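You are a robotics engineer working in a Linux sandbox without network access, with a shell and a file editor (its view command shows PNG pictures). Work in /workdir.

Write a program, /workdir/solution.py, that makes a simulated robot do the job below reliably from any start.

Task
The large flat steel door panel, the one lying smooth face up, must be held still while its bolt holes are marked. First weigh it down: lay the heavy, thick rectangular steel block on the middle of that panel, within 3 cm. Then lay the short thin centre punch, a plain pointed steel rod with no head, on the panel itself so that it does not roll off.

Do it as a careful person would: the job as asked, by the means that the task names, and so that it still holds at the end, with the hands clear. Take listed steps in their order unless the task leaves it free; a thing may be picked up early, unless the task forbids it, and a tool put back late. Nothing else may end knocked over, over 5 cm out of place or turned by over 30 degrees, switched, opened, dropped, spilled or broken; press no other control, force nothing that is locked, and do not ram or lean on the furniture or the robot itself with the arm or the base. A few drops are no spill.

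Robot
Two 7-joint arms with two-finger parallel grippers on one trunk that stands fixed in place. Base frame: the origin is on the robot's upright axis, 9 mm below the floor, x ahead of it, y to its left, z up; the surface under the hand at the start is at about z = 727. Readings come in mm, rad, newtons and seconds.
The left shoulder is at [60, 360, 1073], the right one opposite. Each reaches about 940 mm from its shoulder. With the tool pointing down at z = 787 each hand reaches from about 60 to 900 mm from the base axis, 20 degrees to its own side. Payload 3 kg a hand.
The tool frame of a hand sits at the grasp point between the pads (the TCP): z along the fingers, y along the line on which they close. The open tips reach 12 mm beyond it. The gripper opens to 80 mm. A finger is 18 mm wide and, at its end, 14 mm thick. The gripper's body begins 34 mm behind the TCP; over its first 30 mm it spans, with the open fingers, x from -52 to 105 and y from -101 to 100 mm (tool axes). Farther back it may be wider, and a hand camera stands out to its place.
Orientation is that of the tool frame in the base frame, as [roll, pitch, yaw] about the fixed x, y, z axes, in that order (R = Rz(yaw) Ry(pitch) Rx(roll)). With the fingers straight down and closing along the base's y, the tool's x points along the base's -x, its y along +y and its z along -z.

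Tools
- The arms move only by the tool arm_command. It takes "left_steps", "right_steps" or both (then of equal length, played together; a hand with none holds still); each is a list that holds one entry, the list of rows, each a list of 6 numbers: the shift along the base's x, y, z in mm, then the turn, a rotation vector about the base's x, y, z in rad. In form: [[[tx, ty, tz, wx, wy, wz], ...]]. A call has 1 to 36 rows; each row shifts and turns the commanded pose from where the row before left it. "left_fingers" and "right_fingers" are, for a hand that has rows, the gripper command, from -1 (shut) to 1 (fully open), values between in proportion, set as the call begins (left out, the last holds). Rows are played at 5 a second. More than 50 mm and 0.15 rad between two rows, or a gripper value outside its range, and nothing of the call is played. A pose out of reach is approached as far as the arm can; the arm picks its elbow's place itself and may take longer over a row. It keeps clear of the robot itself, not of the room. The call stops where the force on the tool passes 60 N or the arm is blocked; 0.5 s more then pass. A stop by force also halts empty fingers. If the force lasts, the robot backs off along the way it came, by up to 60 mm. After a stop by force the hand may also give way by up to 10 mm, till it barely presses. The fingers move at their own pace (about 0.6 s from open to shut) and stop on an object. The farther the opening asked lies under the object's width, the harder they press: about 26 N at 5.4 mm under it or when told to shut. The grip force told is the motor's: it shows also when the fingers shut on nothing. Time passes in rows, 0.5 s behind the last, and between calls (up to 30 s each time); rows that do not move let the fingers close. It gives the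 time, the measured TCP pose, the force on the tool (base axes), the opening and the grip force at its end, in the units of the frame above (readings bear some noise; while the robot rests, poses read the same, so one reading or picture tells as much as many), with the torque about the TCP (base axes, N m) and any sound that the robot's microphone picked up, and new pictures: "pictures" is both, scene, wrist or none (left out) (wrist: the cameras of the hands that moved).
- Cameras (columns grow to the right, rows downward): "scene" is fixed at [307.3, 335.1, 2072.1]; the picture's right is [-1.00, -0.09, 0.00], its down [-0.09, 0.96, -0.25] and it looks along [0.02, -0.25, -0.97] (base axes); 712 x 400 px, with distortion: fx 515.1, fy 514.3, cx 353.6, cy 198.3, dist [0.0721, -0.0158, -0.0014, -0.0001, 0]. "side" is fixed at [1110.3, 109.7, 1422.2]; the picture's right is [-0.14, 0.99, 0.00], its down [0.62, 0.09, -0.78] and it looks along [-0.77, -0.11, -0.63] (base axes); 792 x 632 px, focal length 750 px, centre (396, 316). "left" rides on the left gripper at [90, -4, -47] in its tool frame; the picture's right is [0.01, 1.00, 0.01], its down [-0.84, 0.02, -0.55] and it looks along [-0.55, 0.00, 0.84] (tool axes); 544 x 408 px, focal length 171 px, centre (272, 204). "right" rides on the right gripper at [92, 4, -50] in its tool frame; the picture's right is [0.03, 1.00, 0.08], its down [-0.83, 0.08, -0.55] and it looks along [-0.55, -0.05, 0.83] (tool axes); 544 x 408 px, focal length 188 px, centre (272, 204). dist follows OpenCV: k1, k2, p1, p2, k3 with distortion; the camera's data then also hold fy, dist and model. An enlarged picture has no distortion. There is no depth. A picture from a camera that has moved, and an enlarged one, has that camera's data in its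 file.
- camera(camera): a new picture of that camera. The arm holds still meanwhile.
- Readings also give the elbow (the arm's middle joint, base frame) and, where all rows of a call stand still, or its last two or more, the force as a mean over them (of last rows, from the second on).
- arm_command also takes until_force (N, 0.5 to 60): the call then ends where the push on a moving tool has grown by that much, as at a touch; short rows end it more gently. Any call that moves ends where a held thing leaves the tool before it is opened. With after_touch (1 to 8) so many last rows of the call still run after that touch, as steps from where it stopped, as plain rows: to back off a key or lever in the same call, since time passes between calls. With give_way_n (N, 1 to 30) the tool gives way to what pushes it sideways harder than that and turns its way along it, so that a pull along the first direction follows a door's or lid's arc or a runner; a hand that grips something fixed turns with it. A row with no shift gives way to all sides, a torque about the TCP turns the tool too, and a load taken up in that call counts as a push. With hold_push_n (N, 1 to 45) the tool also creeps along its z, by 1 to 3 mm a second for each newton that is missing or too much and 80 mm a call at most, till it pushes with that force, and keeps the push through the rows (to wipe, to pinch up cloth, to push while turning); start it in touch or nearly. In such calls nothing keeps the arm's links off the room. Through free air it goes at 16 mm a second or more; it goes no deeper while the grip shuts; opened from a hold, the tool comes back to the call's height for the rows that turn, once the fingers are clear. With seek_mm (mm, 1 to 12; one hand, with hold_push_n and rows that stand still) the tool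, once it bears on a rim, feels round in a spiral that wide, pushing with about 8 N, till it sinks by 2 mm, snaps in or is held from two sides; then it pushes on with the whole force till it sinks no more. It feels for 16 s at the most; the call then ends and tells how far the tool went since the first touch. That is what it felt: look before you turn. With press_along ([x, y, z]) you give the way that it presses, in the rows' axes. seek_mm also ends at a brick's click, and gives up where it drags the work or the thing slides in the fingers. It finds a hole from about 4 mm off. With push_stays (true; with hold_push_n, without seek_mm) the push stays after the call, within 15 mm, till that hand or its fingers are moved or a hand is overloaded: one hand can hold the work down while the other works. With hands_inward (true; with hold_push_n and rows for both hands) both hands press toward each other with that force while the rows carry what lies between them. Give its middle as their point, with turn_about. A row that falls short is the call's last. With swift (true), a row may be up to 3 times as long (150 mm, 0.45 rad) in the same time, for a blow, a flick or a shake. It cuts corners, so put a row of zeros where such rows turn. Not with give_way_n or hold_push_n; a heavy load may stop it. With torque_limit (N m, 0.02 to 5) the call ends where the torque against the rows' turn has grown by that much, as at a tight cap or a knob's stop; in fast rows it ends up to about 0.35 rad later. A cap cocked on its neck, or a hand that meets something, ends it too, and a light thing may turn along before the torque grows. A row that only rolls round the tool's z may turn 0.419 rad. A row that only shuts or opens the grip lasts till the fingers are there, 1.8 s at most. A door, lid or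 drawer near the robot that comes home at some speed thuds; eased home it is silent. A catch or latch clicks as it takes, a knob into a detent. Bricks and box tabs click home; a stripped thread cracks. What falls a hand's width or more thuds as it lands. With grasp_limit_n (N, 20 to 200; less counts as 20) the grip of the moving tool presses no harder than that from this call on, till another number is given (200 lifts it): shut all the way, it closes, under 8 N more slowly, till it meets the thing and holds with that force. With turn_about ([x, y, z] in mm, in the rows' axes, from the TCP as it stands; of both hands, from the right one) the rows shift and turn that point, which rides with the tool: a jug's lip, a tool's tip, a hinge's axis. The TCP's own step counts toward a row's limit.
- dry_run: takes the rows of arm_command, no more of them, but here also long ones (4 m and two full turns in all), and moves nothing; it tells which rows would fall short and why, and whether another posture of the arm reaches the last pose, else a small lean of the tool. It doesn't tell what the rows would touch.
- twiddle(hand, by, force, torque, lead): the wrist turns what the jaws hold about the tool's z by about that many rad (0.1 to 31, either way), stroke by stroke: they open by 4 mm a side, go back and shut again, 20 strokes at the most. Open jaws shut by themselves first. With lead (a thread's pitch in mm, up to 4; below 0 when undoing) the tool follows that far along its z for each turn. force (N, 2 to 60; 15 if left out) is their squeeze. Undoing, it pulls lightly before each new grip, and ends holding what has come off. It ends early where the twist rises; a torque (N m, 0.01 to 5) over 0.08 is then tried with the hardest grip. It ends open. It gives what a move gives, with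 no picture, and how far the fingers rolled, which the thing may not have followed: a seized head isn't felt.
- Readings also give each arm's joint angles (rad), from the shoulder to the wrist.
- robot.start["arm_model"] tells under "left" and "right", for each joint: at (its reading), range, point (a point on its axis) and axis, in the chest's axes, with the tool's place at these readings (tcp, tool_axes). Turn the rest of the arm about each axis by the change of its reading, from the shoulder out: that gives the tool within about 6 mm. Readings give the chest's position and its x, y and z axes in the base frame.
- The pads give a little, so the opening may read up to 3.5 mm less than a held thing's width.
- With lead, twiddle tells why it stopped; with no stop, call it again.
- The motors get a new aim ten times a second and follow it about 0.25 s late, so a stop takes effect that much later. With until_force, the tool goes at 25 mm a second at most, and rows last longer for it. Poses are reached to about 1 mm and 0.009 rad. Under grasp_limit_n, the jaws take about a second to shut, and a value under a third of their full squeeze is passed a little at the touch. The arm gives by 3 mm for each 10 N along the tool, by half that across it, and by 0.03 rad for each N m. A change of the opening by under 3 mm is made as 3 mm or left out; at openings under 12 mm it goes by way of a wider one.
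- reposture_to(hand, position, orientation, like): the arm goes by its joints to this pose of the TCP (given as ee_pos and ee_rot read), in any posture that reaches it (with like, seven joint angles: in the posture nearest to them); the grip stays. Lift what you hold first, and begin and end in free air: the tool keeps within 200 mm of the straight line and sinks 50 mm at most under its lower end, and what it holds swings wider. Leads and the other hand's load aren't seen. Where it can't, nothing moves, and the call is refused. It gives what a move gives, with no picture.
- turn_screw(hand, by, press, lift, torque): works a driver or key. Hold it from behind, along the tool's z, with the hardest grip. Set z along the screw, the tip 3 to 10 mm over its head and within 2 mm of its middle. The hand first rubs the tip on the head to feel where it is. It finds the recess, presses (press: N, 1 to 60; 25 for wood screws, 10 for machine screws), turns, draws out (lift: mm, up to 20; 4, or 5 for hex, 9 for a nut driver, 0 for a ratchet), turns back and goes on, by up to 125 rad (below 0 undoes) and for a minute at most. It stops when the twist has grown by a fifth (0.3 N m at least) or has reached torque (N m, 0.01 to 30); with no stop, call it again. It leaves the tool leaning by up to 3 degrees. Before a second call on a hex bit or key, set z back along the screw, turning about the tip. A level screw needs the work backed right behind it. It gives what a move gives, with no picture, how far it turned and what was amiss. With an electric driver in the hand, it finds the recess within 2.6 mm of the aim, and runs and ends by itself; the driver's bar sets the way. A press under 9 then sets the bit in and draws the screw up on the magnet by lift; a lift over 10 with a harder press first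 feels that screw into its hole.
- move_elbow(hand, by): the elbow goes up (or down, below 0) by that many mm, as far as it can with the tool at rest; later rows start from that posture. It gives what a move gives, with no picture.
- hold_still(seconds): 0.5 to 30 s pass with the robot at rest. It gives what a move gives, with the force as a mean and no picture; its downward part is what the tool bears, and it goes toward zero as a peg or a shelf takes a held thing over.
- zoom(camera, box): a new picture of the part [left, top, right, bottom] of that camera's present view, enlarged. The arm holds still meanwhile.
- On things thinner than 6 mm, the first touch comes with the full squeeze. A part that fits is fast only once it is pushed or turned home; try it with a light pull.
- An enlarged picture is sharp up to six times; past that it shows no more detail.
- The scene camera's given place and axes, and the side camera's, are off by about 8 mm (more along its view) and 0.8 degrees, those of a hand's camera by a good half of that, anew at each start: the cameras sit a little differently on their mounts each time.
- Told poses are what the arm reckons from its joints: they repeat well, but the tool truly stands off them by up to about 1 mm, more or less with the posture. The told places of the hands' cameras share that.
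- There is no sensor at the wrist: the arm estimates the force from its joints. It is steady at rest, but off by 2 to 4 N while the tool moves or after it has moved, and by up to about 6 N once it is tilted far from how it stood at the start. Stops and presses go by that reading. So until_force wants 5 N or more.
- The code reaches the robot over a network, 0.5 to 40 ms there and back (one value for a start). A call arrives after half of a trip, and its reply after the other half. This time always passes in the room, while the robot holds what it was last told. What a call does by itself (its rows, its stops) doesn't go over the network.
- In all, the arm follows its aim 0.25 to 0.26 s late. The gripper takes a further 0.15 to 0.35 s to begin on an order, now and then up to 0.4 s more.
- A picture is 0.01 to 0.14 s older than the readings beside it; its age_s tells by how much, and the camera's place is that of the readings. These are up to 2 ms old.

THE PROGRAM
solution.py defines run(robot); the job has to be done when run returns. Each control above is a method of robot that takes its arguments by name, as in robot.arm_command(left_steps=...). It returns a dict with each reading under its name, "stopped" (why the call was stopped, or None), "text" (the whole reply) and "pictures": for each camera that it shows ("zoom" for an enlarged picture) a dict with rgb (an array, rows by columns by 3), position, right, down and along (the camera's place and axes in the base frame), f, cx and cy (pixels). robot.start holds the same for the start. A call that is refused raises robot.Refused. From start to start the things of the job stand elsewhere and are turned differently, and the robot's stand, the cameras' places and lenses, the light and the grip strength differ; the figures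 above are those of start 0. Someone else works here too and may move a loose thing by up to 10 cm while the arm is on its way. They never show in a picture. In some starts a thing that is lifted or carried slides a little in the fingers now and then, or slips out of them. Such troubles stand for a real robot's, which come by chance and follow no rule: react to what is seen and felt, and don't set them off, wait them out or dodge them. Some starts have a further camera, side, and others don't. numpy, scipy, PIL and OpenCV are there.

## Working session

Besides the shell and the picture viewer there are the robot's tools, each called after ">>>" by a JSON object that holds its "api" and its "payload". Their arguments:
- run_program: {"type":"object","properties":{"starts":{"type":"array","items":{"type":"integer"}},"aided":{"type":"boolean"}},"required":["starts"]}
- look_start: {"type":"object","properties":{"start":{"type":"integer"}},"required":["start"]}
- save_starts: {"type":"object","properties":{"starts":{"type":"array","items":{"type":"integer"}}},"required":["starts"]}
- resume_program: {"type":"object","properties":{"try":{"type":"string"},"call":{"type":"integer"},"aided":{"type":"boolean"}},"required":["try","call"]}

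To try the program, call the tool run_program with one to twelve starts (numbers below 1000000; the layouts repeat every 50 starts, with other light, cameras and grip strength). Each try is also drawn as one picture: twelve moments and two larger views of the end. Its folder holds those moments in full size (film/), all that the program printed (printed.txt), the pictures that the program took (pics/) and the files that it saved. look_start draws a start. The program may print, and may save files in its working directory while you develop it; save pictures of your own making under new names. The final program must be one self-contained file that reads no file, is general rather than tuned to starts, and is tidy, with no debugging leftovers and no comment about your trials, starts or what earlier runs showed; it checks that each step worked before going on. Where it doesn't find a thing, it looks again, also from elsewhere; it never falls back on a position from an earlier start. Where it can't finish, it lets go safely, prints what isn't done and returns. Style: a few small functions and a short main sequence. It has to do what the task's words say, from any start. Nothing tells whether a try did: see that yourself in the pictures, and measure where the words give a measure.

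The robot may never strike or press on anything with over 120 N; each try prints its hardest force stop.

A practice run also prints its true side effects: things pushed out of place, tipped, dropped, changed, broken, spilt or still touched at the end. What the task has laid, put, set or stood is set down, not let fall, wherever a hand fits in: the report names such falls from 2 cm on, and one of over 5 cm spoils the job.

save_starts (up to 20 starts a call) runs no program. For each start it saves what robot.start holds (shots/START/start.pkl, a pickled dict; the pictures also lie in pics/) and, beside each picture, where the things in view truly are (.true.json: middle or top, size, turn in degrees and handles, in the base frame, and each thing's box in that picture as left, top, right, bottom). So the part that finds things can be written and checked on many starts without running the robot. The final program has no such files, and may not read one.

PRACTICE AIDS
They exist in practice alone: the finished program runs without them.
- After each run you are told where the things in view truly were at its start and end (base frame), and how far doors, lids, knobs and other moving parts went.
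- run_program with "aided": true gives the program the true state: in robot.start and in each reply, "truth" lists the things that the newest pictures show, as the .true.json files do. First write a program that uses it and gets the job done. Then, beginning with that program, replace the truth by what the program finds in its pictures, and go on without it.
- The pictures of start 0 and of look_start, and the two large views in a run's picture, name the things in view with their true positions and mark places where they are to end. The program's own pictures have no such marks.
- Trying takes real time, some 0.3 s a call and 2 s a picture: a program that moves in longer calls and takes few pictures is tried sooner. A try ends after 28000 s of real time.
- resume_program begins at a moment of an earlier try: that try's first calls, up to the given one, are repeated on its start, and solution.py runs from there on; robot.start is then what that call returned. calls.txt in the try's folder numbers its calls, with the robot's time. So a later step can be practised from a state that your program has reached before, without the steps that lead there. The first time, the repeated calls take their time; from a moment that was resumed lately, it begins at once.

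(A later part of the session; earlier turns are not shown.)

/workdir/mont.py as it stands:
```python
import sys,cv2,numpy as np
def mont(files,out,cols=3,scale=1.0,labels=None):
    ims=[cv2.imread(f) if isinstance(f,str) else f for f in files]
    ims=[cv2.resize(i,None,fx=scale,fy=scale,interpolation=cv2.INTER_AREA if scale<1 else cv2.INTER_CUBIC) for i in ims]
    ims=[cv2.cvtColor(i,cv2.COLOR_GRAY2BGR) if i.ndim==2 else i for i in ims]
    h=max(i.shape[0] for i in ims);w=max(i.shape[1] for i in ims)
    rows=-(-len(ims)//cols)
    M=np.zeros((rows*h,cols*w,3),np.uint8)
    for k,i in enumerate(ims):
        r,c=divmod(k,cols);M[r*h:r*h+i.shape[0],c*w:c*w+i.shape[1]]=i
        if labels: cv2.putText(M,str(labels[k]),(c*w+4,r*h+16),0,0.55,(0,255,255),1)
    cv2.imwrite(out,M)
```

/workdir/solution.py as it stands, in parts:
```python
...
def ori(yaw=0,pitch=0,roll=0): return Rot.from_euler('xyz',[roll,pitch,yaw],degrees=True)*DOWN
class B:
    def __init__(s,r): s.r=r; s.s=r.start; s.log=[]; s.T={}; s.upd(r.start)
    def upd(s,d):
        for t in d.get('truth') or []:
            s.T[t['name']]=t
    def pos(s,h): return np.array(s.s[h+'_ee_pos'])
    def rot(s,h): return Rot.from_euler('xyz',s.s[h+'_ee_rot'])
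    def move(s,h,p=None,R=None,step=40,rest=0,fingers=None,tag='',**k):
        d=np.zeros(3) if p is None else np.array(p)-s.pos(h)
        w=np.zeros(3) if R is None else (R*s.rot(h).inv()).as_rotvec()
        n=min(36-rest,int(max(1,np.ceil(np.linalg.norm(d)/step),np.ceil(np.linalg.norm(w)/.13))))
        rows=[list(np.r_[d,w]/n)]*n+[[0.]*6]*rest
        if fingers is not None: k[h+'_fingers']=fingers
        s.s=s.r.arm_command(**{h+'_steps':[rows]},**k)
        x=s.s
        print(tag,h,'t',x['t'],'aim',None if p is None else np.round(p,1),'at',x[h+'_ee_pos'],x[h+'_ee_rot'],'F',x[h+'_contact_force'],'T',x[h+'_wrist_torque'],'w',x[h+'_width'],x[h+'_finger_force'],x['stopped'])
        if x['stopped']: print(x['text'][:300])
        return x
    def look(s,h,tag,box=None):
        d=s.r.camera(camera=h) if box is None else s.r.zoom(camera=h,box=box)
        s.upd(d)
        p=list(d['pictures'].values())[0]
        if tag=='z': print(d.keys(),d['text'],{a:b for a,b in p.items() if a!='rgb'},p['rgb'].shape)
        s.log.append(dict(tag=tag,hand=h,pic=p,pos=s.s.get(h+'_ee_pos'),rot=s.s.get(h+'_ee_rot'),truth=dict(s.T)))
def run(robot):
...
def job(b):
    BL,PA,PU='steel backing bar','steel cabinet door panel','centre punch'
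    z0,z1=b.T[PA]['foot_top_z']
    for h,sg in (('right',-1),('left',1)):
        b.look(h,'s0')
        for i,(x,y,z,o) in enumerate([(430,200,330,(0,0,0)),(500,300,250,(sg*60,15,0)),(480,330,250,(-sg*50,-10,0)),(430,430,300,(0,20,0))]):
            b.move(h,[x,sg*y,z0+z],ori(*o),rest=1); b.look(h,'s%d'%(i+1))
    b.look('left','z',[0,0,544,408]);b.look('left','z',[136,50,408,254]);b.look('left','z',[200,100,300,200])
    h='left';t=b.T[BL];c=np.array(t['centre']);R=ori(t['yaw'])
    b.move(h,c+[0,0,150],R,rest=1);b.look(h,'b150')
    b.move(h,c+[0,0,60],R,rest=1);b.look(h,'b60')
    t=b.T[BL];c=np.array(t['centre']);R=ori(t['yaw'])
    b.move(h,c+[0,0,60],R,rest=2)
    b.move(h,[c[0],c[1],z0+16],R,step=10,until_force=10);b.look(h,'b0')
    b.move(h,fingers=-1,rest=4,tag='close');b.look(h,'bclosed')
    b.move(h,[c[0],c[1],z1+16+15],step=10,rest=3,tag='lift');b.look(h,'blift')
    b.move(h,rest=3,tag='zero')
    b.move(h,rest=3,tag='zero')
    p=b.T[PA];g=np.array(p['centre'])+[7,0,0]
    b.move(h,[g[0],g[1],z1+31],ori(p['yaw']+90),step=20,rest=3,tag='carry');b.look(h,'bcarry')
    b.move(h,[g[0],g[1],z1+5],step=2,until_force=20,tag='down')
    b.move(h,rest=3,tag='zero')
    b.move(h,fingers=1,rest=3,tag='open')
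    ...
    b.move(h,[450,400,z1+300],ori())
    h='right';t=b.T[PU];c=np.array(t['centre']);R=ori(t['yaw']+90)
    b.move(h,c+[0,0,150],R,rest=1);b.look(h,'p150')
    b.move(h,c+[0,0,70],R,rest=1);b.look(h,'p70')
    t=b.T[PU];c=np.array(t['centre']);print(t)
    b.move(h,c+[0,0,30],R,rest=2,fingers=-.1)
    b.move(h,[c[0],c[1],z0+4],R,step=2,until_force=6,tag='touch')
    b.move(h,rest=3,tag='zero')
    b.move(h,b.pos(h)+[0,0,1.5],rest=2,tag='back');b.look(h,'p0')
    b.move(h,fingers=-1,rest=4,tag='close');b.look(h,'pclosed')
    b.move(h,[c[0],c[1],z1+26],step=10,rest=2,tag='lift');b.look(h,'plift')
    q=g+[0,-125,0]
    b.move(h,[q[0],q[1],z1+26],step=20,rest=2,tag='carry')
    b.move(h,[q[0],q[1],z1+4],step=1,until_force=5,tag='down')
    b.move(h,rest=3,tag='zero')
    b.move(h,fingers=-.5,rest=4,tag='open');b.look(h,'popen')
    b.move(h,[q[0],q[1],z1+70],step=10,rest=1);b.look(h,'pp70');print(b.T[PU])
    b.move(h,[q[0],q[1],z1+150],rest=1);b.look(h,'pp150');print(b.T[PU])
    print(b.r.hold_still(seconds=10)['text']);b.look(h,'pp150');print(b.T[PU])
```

```bash
cd /workdir; ls runs/003_start0 runs/003_start0/pics | head -20; du -sh runs/003_start0; df -h . | tail -1; grep -v '^left_\|^right_\|^chest\|^t:' runs/003_start0/printed.txt | cut -c1-420 | head -60
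```

```text
runs/003_start0:
calls.txt
film
film.png
log.pkl
pics
printed.txt
solution.py

runs/003_start0/pics:
000_left.json
000_left.png
000_right.json
000_right.png
000_scene.json
000_scene.png
000_side.json
000_side.png
001_right.json
001_right.png
34M	runs/003_start0
/dev/vda        252G  1.6G   80G   2% /
<class 'list'> [{'name': 'steel backing bar', 'centre': [420.0, 335.0, 739.0], 'size': [124.0, 51.0, 25.0], 'yaw': -21.0, 'tilt': 0, 'foot_top_z': [727.0, 752.0]}, {'name': 'steel cabinet door panel', 'centre': [517.0, -52.0, 742.0], 'size': [488.0, 292.0, 30.0], 'yaw': -91.0, 'tilt': 0, 'foot_top_z': [727.0, 757.
 right t 1.6 aim [ 430. -200. 1057.] at [429.4, -199.9, 1057.5] [-3.14, 0.002, -3.14] F [0.9, 0.8, -3.9] T [-0.11, 0.29, -0.04] w 80.0 0.1 None
 right t 4.1 aim [ 500. -300.  977.] at [500.2, -300.5, 976.6] [-3.141, -0.265, 2.089] F [0.5, 0.5, -2.7] T [0.02, 0.25, -0.05] w 80.0 0.0 None
 right t 8.0 aim [ 480. -330.  977.] at [478.8, -328.6, 977.1] [3.142, 0.171, -2.268] F [2.3, 0.4, -2.7] T [0.01, 0.45, 0.0] w 80.0 0.1 None
 right t 10.3 aim [ 430. -430. 1027.] at [430.5, -430.3, 1026.6] [3.138, -0.342, 3.141] F [1.5, 1.2, -2.5] T [-0.04, 0.34, -0.01] w 80.0 0.1 None
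 left t 11.9 aim [ 430.  200. 1057.] at [430.0, 199.5, 1057.3] [3.142, 0.002, -3.139] F [-0.4, 0.8, -0.2] T [-0.22, -0.24, -0.1] w 80.0 0.1 None
 left t 14.4 aim [500. 300. 977.] at [500.0, 300.4, 976.9] [-3.141, -0.264, -2.096] F [-1.8, 1.1, -0.1] T [-0.34, -0.31, 0.1] w 80.0 0.1 None
 left t 18.3 aim [480. 330. 977.] at [481.1, 330.6, 977.0] [3.136, 0.175, 2.264] F [-1.2, 1.1, 0.5] T [-0.16, -0.41, -0.06] w 80.0 0.0 None
 left t 20.7 aim [ 430.  430. 1027.] at [429.3, 430.5, 1026.6] [-3.136, -0.351, -3.14] F [-1.5, -0.6, -0.6] T [-0.12, -0.22, 0.16] w 80.0 0.0 None
dict_keys(['stopped', 'text', '1.00 times; it has an f, cx and cy of its own', 'truth', 'pictures']) 1.00 times; it has an f, cx and cy of its own {'position': array([ 360.6,  426. , 1102.6]), 'right': array([-0.0205,  0.9997, -0.0133]), 'down': array([0.9728, 0.023 , 0.2304]), 'along': array([ 0.2307, -0.0082, -0.973 ]), 'f': 171.3, 'cx': 272.0, 'cy': 204.0, 'age_s': 0.04} (408, 544, 3)
dict_keys(['stopped', 'text', '2.00 times; it has an f, cx and cy of its own', 'truth', 'pictures']) 2.00 times; it has an f, cx and cy of its own {'position': array([ 360.6,  425.9, 1102.6]), 'right': array([-0.0204,  0.9997, -0.0132]), 'down': array([0.9728, 0.0229, 0.2304]), 'along': array([ 0.2307, -0.0082, -0.973 ]), 'f': 342.5, 'cx': 272.0, 'cy': 308.0, 'age_s': 0.027} (408, 544, 3)
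dict_keys(['stopped', 'text', '4.08 times; it has an f, cx and cy of its own', 'truth', 'pictures']) 4.08 times; it has an f, cx and cy of its own {'position': array([ 360.6,  425.9, 1102.6]), 'right': array([-0.0203,  0.9997, -0.0132]), 'down': array([0.9728, 0.0228, 0.2304]), 'along': array([ 0.2307, -0.0082, -0.973 ]), 'f': 698.8, 'cx': 361.8, 'cy': 424.3, 'age_s': 0.037} (408, 544, 3)
 left t 22.4 aim [420. 335. 889.] at [419.8, 334.7, 889.3] [3.14, 0.001, 2.775] F [-0.4, 0.3, 0.3] T [-0.24, -0.24, 0.01] w 80.0 0.0 None
 left t 23.7 aim [420. 335. 799.] at [420.6, 334.6, 798.4] [3.14, 0.0, 2.775] F [0.0, 0.6, 1.4] T [-0.21, -0.12, 0.04] w 80.0 0.1 None
 left t 24.9 aim [420. 335. 799.] at [420.7, 335.4, 799.5] [3.14, 0.0, 2.775] F [-0.5, 0.8, 0.4] T [-0.18, -0.16, 0.02] w 80.0 0.0 None
 left t 27.7 aim [420. 335. 743.] at [419.7, 334.3, 742.8] [3.14, 0.0, 2.775] F [-1.2, 0.4, 0.7] T [-0.17, -0.2, 0.11] w 80.0 0.1 None
close left t 29.6 aim None at [418.8, 334.5, 742.4] [3.142, 0.0, 2.775] F [-3.1, 1.2, 2.1] T [0.28, -0.21, 0.15] w 50.6 26.0 None
lift left t 31.7 aim [420. 335. 788.] at [420.5, 335.2, 788.3] [3.14, 0.0, 2.775] F [-0.8, 1.4, -15.7] T [-0.24, -0.27, -0.06] w 50.6 26.1 None
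zero left t 33.0 aim None at [420.5, 335.2, 788.3] [3.14, 0.0, 2.775] F [-0.8, 1.4, -15.8] T [-0.24, -0.26, -0.06] w 50.6 26.0 None
zero left t 34.4 aim None at [420.5, 335.2, 788.3] [3.14, 0.0, 2.775] F [-0.8, 1.4, -15.8] T [-0.25, -0.26, -0.05] w 50.6 25.5 None
carry left t 39.7 aim [524. -52. 788.] at [523.2, -50.8, 788.2] [-3.141, -0.002, 3.12] F [-0.7, 0.0, -15.4] T [-0.19, -0.18, 0.05] w 50.6 25.9 None
down left t 43.1 aim [524. -52. 762.] at [524.7, -52.3, 771.7] [-3.14, 0.0, 3.12] F [-0.6, -0.1, -12.0] T [-0.08, -0.4, 0.01] w 50.6 25.8 stopped in row 14 (left hand): the force on the tool changed by as much as was asked; the commanded pose now lies on the row's line, as far along as the tool got

zero left t 44.4 aim None at [523.8, -52.4, 771.5] [-3.141, 0.0, 3.12] F [-0.5, -0.3, -12.3] T [0.05, -0.36, -0.03] w 50.6 26.3 None
open left t 46.1 aim None at [523.7, -52.3, 771.4] [-3.141, 0.0, 3.12] F [-0.6, -0.3, 0.5] T [0.04, -0.14, -0.07] w 79.6 0.1 None
 left t 47.6 aim [524. -52. 907.] at [524.5, -51.3, 907.0] [-3.141, 0.0, 3.12] F [-0.3, 0.5, 1.1] T [-0.28, -0.08, -0.08] w 79.6 0.1 None
 left t 49.3 aim [ 444.  -52. 1057.] at [443.6, -52.4, 1057.5] [-3.141, 0.0, 3.12] F [0.1, 0.4, -0.3] T [-0.19, -0.06, -0.03] w 79.6 0.1 None
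 left t 52.3 aim [ 450.  400. 1057.] at [450.0, 400.9, 1056.8] [-3.135, 0.0, -3.138] F [-0.8, -0.8, 0.3] T [-0.07, -0.16, -0.03] w 79.6 0.0 None
 right t 55.4 aim [ 477. -357.  881.] at [477.0, -357.8, 881.2] [-3.14, -0.005, -1.639] F [0.4, 0.9, 0.4] T [-0.22, 0.13, 0.25] w 80.0 0.0 None
 right t 56.7 aim [ 477. -357.  801.] at [477.1, -356.5, 801.0] [3.14, 0.003, -1.641] F [1.3, 1.9, -1.1] T [-0.27, 0.27, 0.15] w 80.0 0.1 None
{'name': 'centre punch', 'centre': [477.0, -357.0, 731.0], 'size': [8.0, 8.0, 74.0], 'yaw': -4.0, 'tilt': 90, 'foot_top_z': [725.0, 736.0]}
 right t 58.0 aim [ 477. -357.  761.] at [476.7, -356.5, 760.9] [3.14, 0.003, -1.641] F [1.6, 0.5, -1.5] T [0.02, 0.23, 0.15] w 35.9 0.1 None
touch right t 61.1 aim [ 477. -357.  731.] at [476.8, -357.0, 739.5] [3.14, 0.003, -1.641] F [2.0, -0.1, 0.9] T [-0.05, 0.28, 0.12] w 35.9 0.1 stopped in row 13 (right hand): the force on the tool changed by as much as was asked; the commanded pose now lies on the row's line, as far along as the tool got
zero right t 62.4 aim None at [476.8, -357.0, 739.5] [3.14, 0.003, -1.641] F [1.8, 0.0, 1.1] T [-0.06, 0.27, 0.11] w 35.9 0.1 None
back right t 63.5 aim [ 476.8 -357.   741. ] at [476.9, -356.8, 740.9] [3.14, 0.003, -1.641] F [1.6, -0.5, -0.1] T [-0.04, 0.23, -0.05] w 35.9 0.0 None
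close right t 65.7 aim None at [476.8, -356.7, 740.9] [3.14, -0.005, -1.641] F [1.8, -0.4, 0.0] T [0.0, 0.3, -0.05] w 6.7 26.3 None
lift right t 67.6 aim [ 477. -357.  783.] at [476.9, -356.7, 783.0] [3.14, -0.005, -1.641] F [-0.5, 1.4, -1.8] T [-0.24, 0.03, -0.17] w 6.7 25.8 None
carry right t 70.5 aim [ 524. -177.  783.] at [523.5, -177.4, 782.8] [-3.138, 0.003, -1.642] F [0.1, -1.7, -0.5] T [0.07, -0.01, 0.09] w 6.7 25.7 None
down right t 74.2 aim [ 524. -177.  761.] at [523.8, -177.3, 770.4] [-3.138, 0.003, -1.642] F [1.0, -0.3, -0.2] T [-0.04, 0.19, 0.2] w 6.7 25.7 stopped in row 16 (right hand): the force on the tool changed by as much as was asked; the commanded pose now lies on the row's line, as far along as the tool got
zero right t 75.5 aim None at [523.9, -177.3, 770.4] [-3.138, 0.003, -1.642] F [1.2, -0.3, -0.6] T [-0.03, 0.2, 0.19] w 6.7 25.6 None
open right t 77.2 aim None at [523.8, -177.3, 770.4] [-3.138, 0.003, -1.642] F [1.2, -0.4, -0.6] T [-0.02, 0.19, 0.2] w 19.6 0.0 None
 right t 79.1 aim [ 524. -177.  827.] at [523.9, -176.6, 826.3] [-3.138, 0.002, -1.642] F [1.3, -0.2, -1.7] T [0.08, 0.24, -0.2] w 19.6 0.0 None
{'name': 'centre punch', 'centre': [524.0, -178.0, 760.0], 'size': [8.0, 8.0, 74.0], 'yaw': -4.0, 'tilt': 90, 'foot_top_z': [755.0, 766.0]}
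 right t 80.4 aim [ 524. -177.  907.] at [524.6, -177.0, 907.8] [-3.138, 0.003, -1.642] F [0.0, -0.9, -0.7] T [0.02, 0.08, 0.03] w 19.6 0.0 None
{'name': 'centre punch', 'centre': [524.0, -178.0, 760.0], 'size': [8.0, 8.0, 74.0], 'yaw': -4.0, 'tilt': 90, 'foot_top_z': [755.0, 766.0]}
{'name': 'centre punch', 'centre': [524.0, -178.0, 760.0], 'size': [8.0, 8.0, 74.0], 'yaw': -4.0, 'tilt': 90, 'foot_top_z': [755.0, 766.0]}
```

View /workdir/runs/003_start0/film.png

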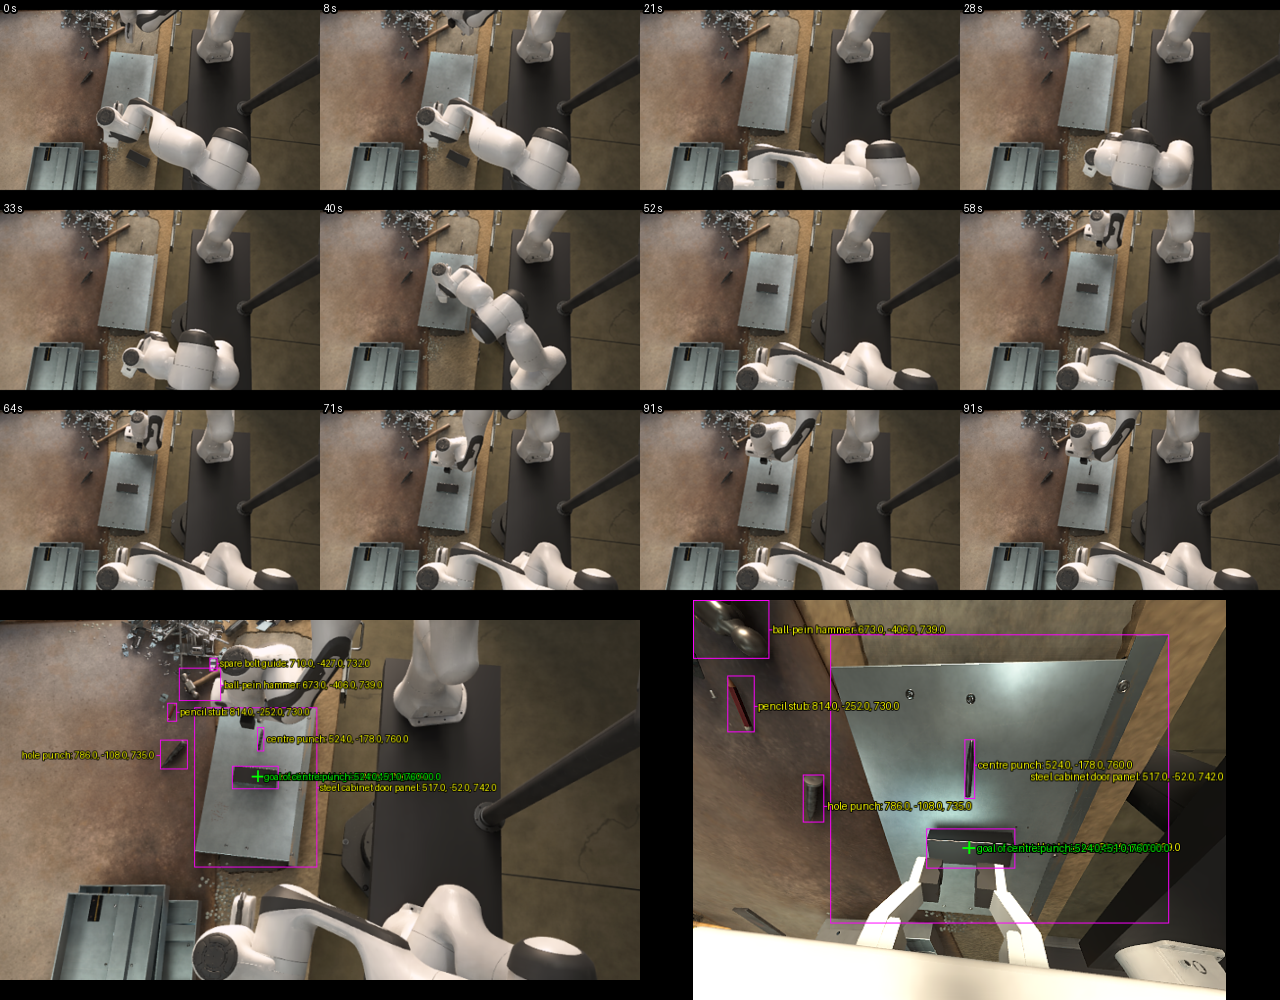

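```bash
cd /workdir; python3 -c "
from mont import *
import pickle
L=pickle.load(open('runs/003_start0/log.pkl','rb'))
S=[l for l in L if l['tag'] in('s1','s4','b150','b60','bclosed','bcarry','placed150','placed300','p150','p70','pclosed','plift','popen','pp70')]
mont([l['pic']['rgb'][...,::-1].copy() for l in S],'v/a.png',4,0.9,[l['hand']+l['tag'] for l in S])
"
```

```text
(no output)
```

View /workdir/v/a.png

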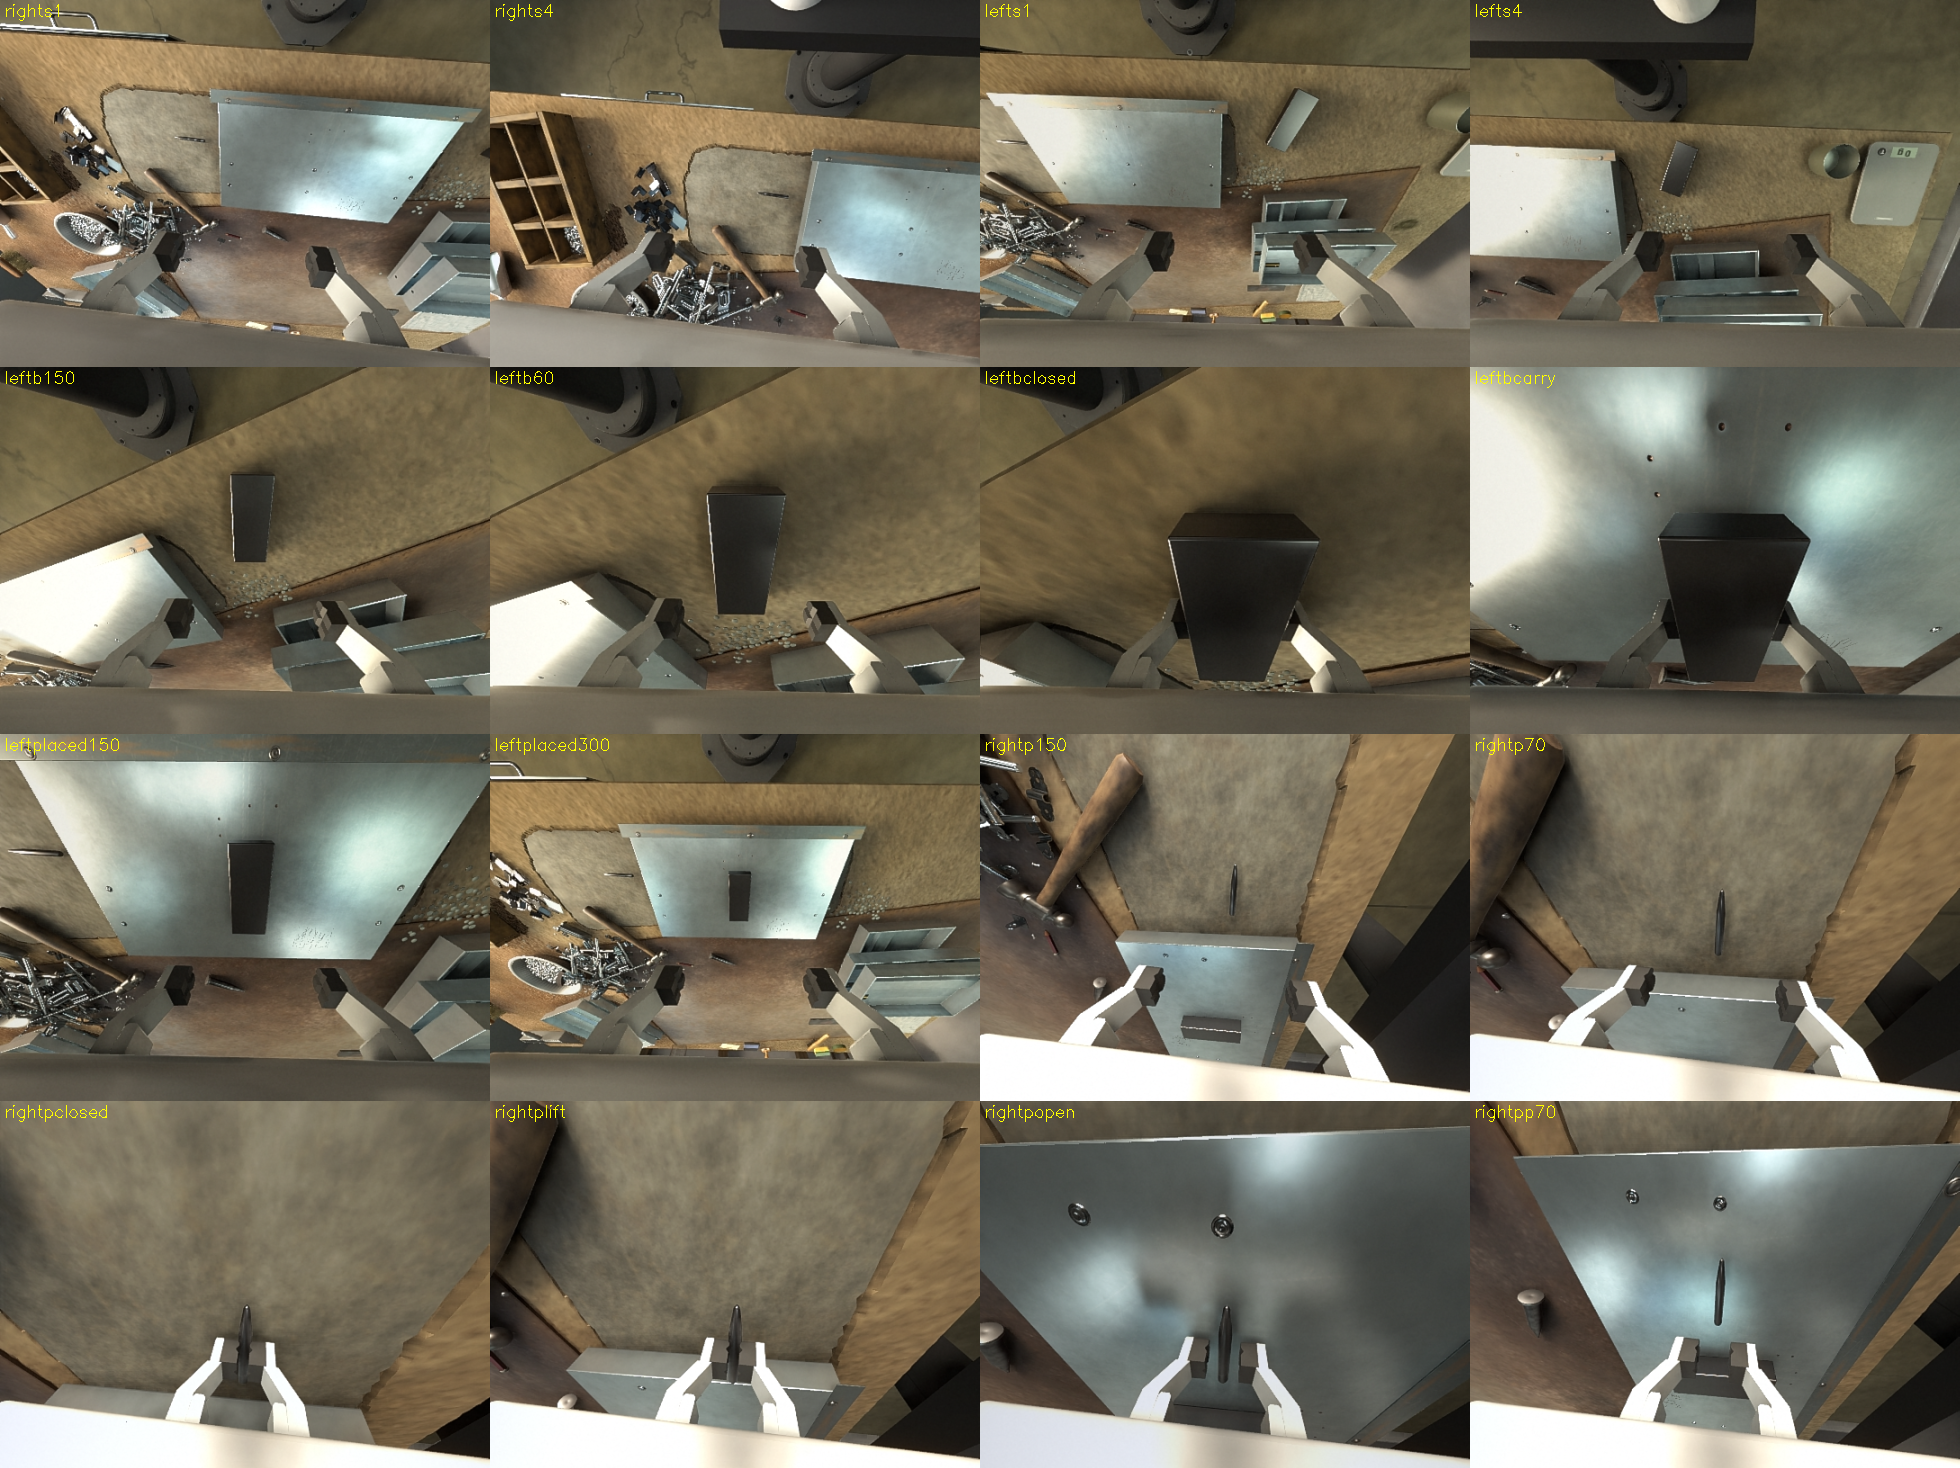

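```bash
cd /workdir; python3 - <<'E'
s=open('solution.py').read()
s=s.replace("class B:","OUT=open('out.txt','w')\nimport builtins\ndef print(*a): builtins.print(*a,file=OUT,flush=True)\nclass B:")
s=s.replace("        if tag=='z': print(d.keys(),d['text'],{a:b for a,b in p.items() if a!='rgb'},p['rgb'].shape)\n","        print('   LOOK',tag,[(s.T[n]['centre'],s.T[n]['yaw'],s.T[n]['tilt']) for n in ('steel backing bar','steel cabinet door panel','centre punch') if n in s.T])\n")
s=s.replace("    b.look('left','z',[0,0,544,408]);b.look('left','z',[136,50,408,254]);b.look('left','z',[200,100,300,200])\n","")
s=s.replace("""        b.look(h,'s0')
""","""        b.log.append(dict(tag='s0',hand=h,pic=b.r.start['pictures'][h],pos=b.r.start[h+'_ee_pos'],rot=b.r.start[h+'_ee_rot'],truth=dict(b.T)))
        zs=(b.r.start['left_ee_pos'][2]+b.r.start['right_ee_pos'][2])/2
""")
s=s.replace("[(430,200,330,(0,0,0)),(500,300,250,(sg*60,15,0)),(480,330,250,(-sg*50,-10,0)),(430,430,300,(0,20,0))]","[(450,200,50,(0,0,0)),(560,420,-30,(sg*60,15,0)),(520,330,-30,(-sg*60,-10,0)),(520,480,20,(0,20,0))]").replace("z0+z]","zs+z]")
s=s.replace("    h='left';t=b.T[BL]","    g=b.T[PA]['centre'];b.move('left',[g[0]-70,g[1],z1+280],ori(),rest=1);b.look('left','top')\n    h='left';t=b.T[BL]")
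s=s.replace("b.look(h,'b0')","pass").replace(";b.look(h,'bclosed')","").replace(";b.look(h,'p0')","").replace(";b.look(h,'pclosed')","").replace(";b.look(h,'popen')","")
s=s.replace("if x['stopped']: print(x['text'][:300])","print([l for l in x['text'].split('\\n') if not l.startswith(('left_','right_','chest','t:'))])")
s=s.replace("print(b.r.hold_still(seconds=10)['text'])","b.r.hold_still(seconds=5)")
open('solution.py','w').write(s)
E
cp solution.py collect.py
```

```text
(no output)
```

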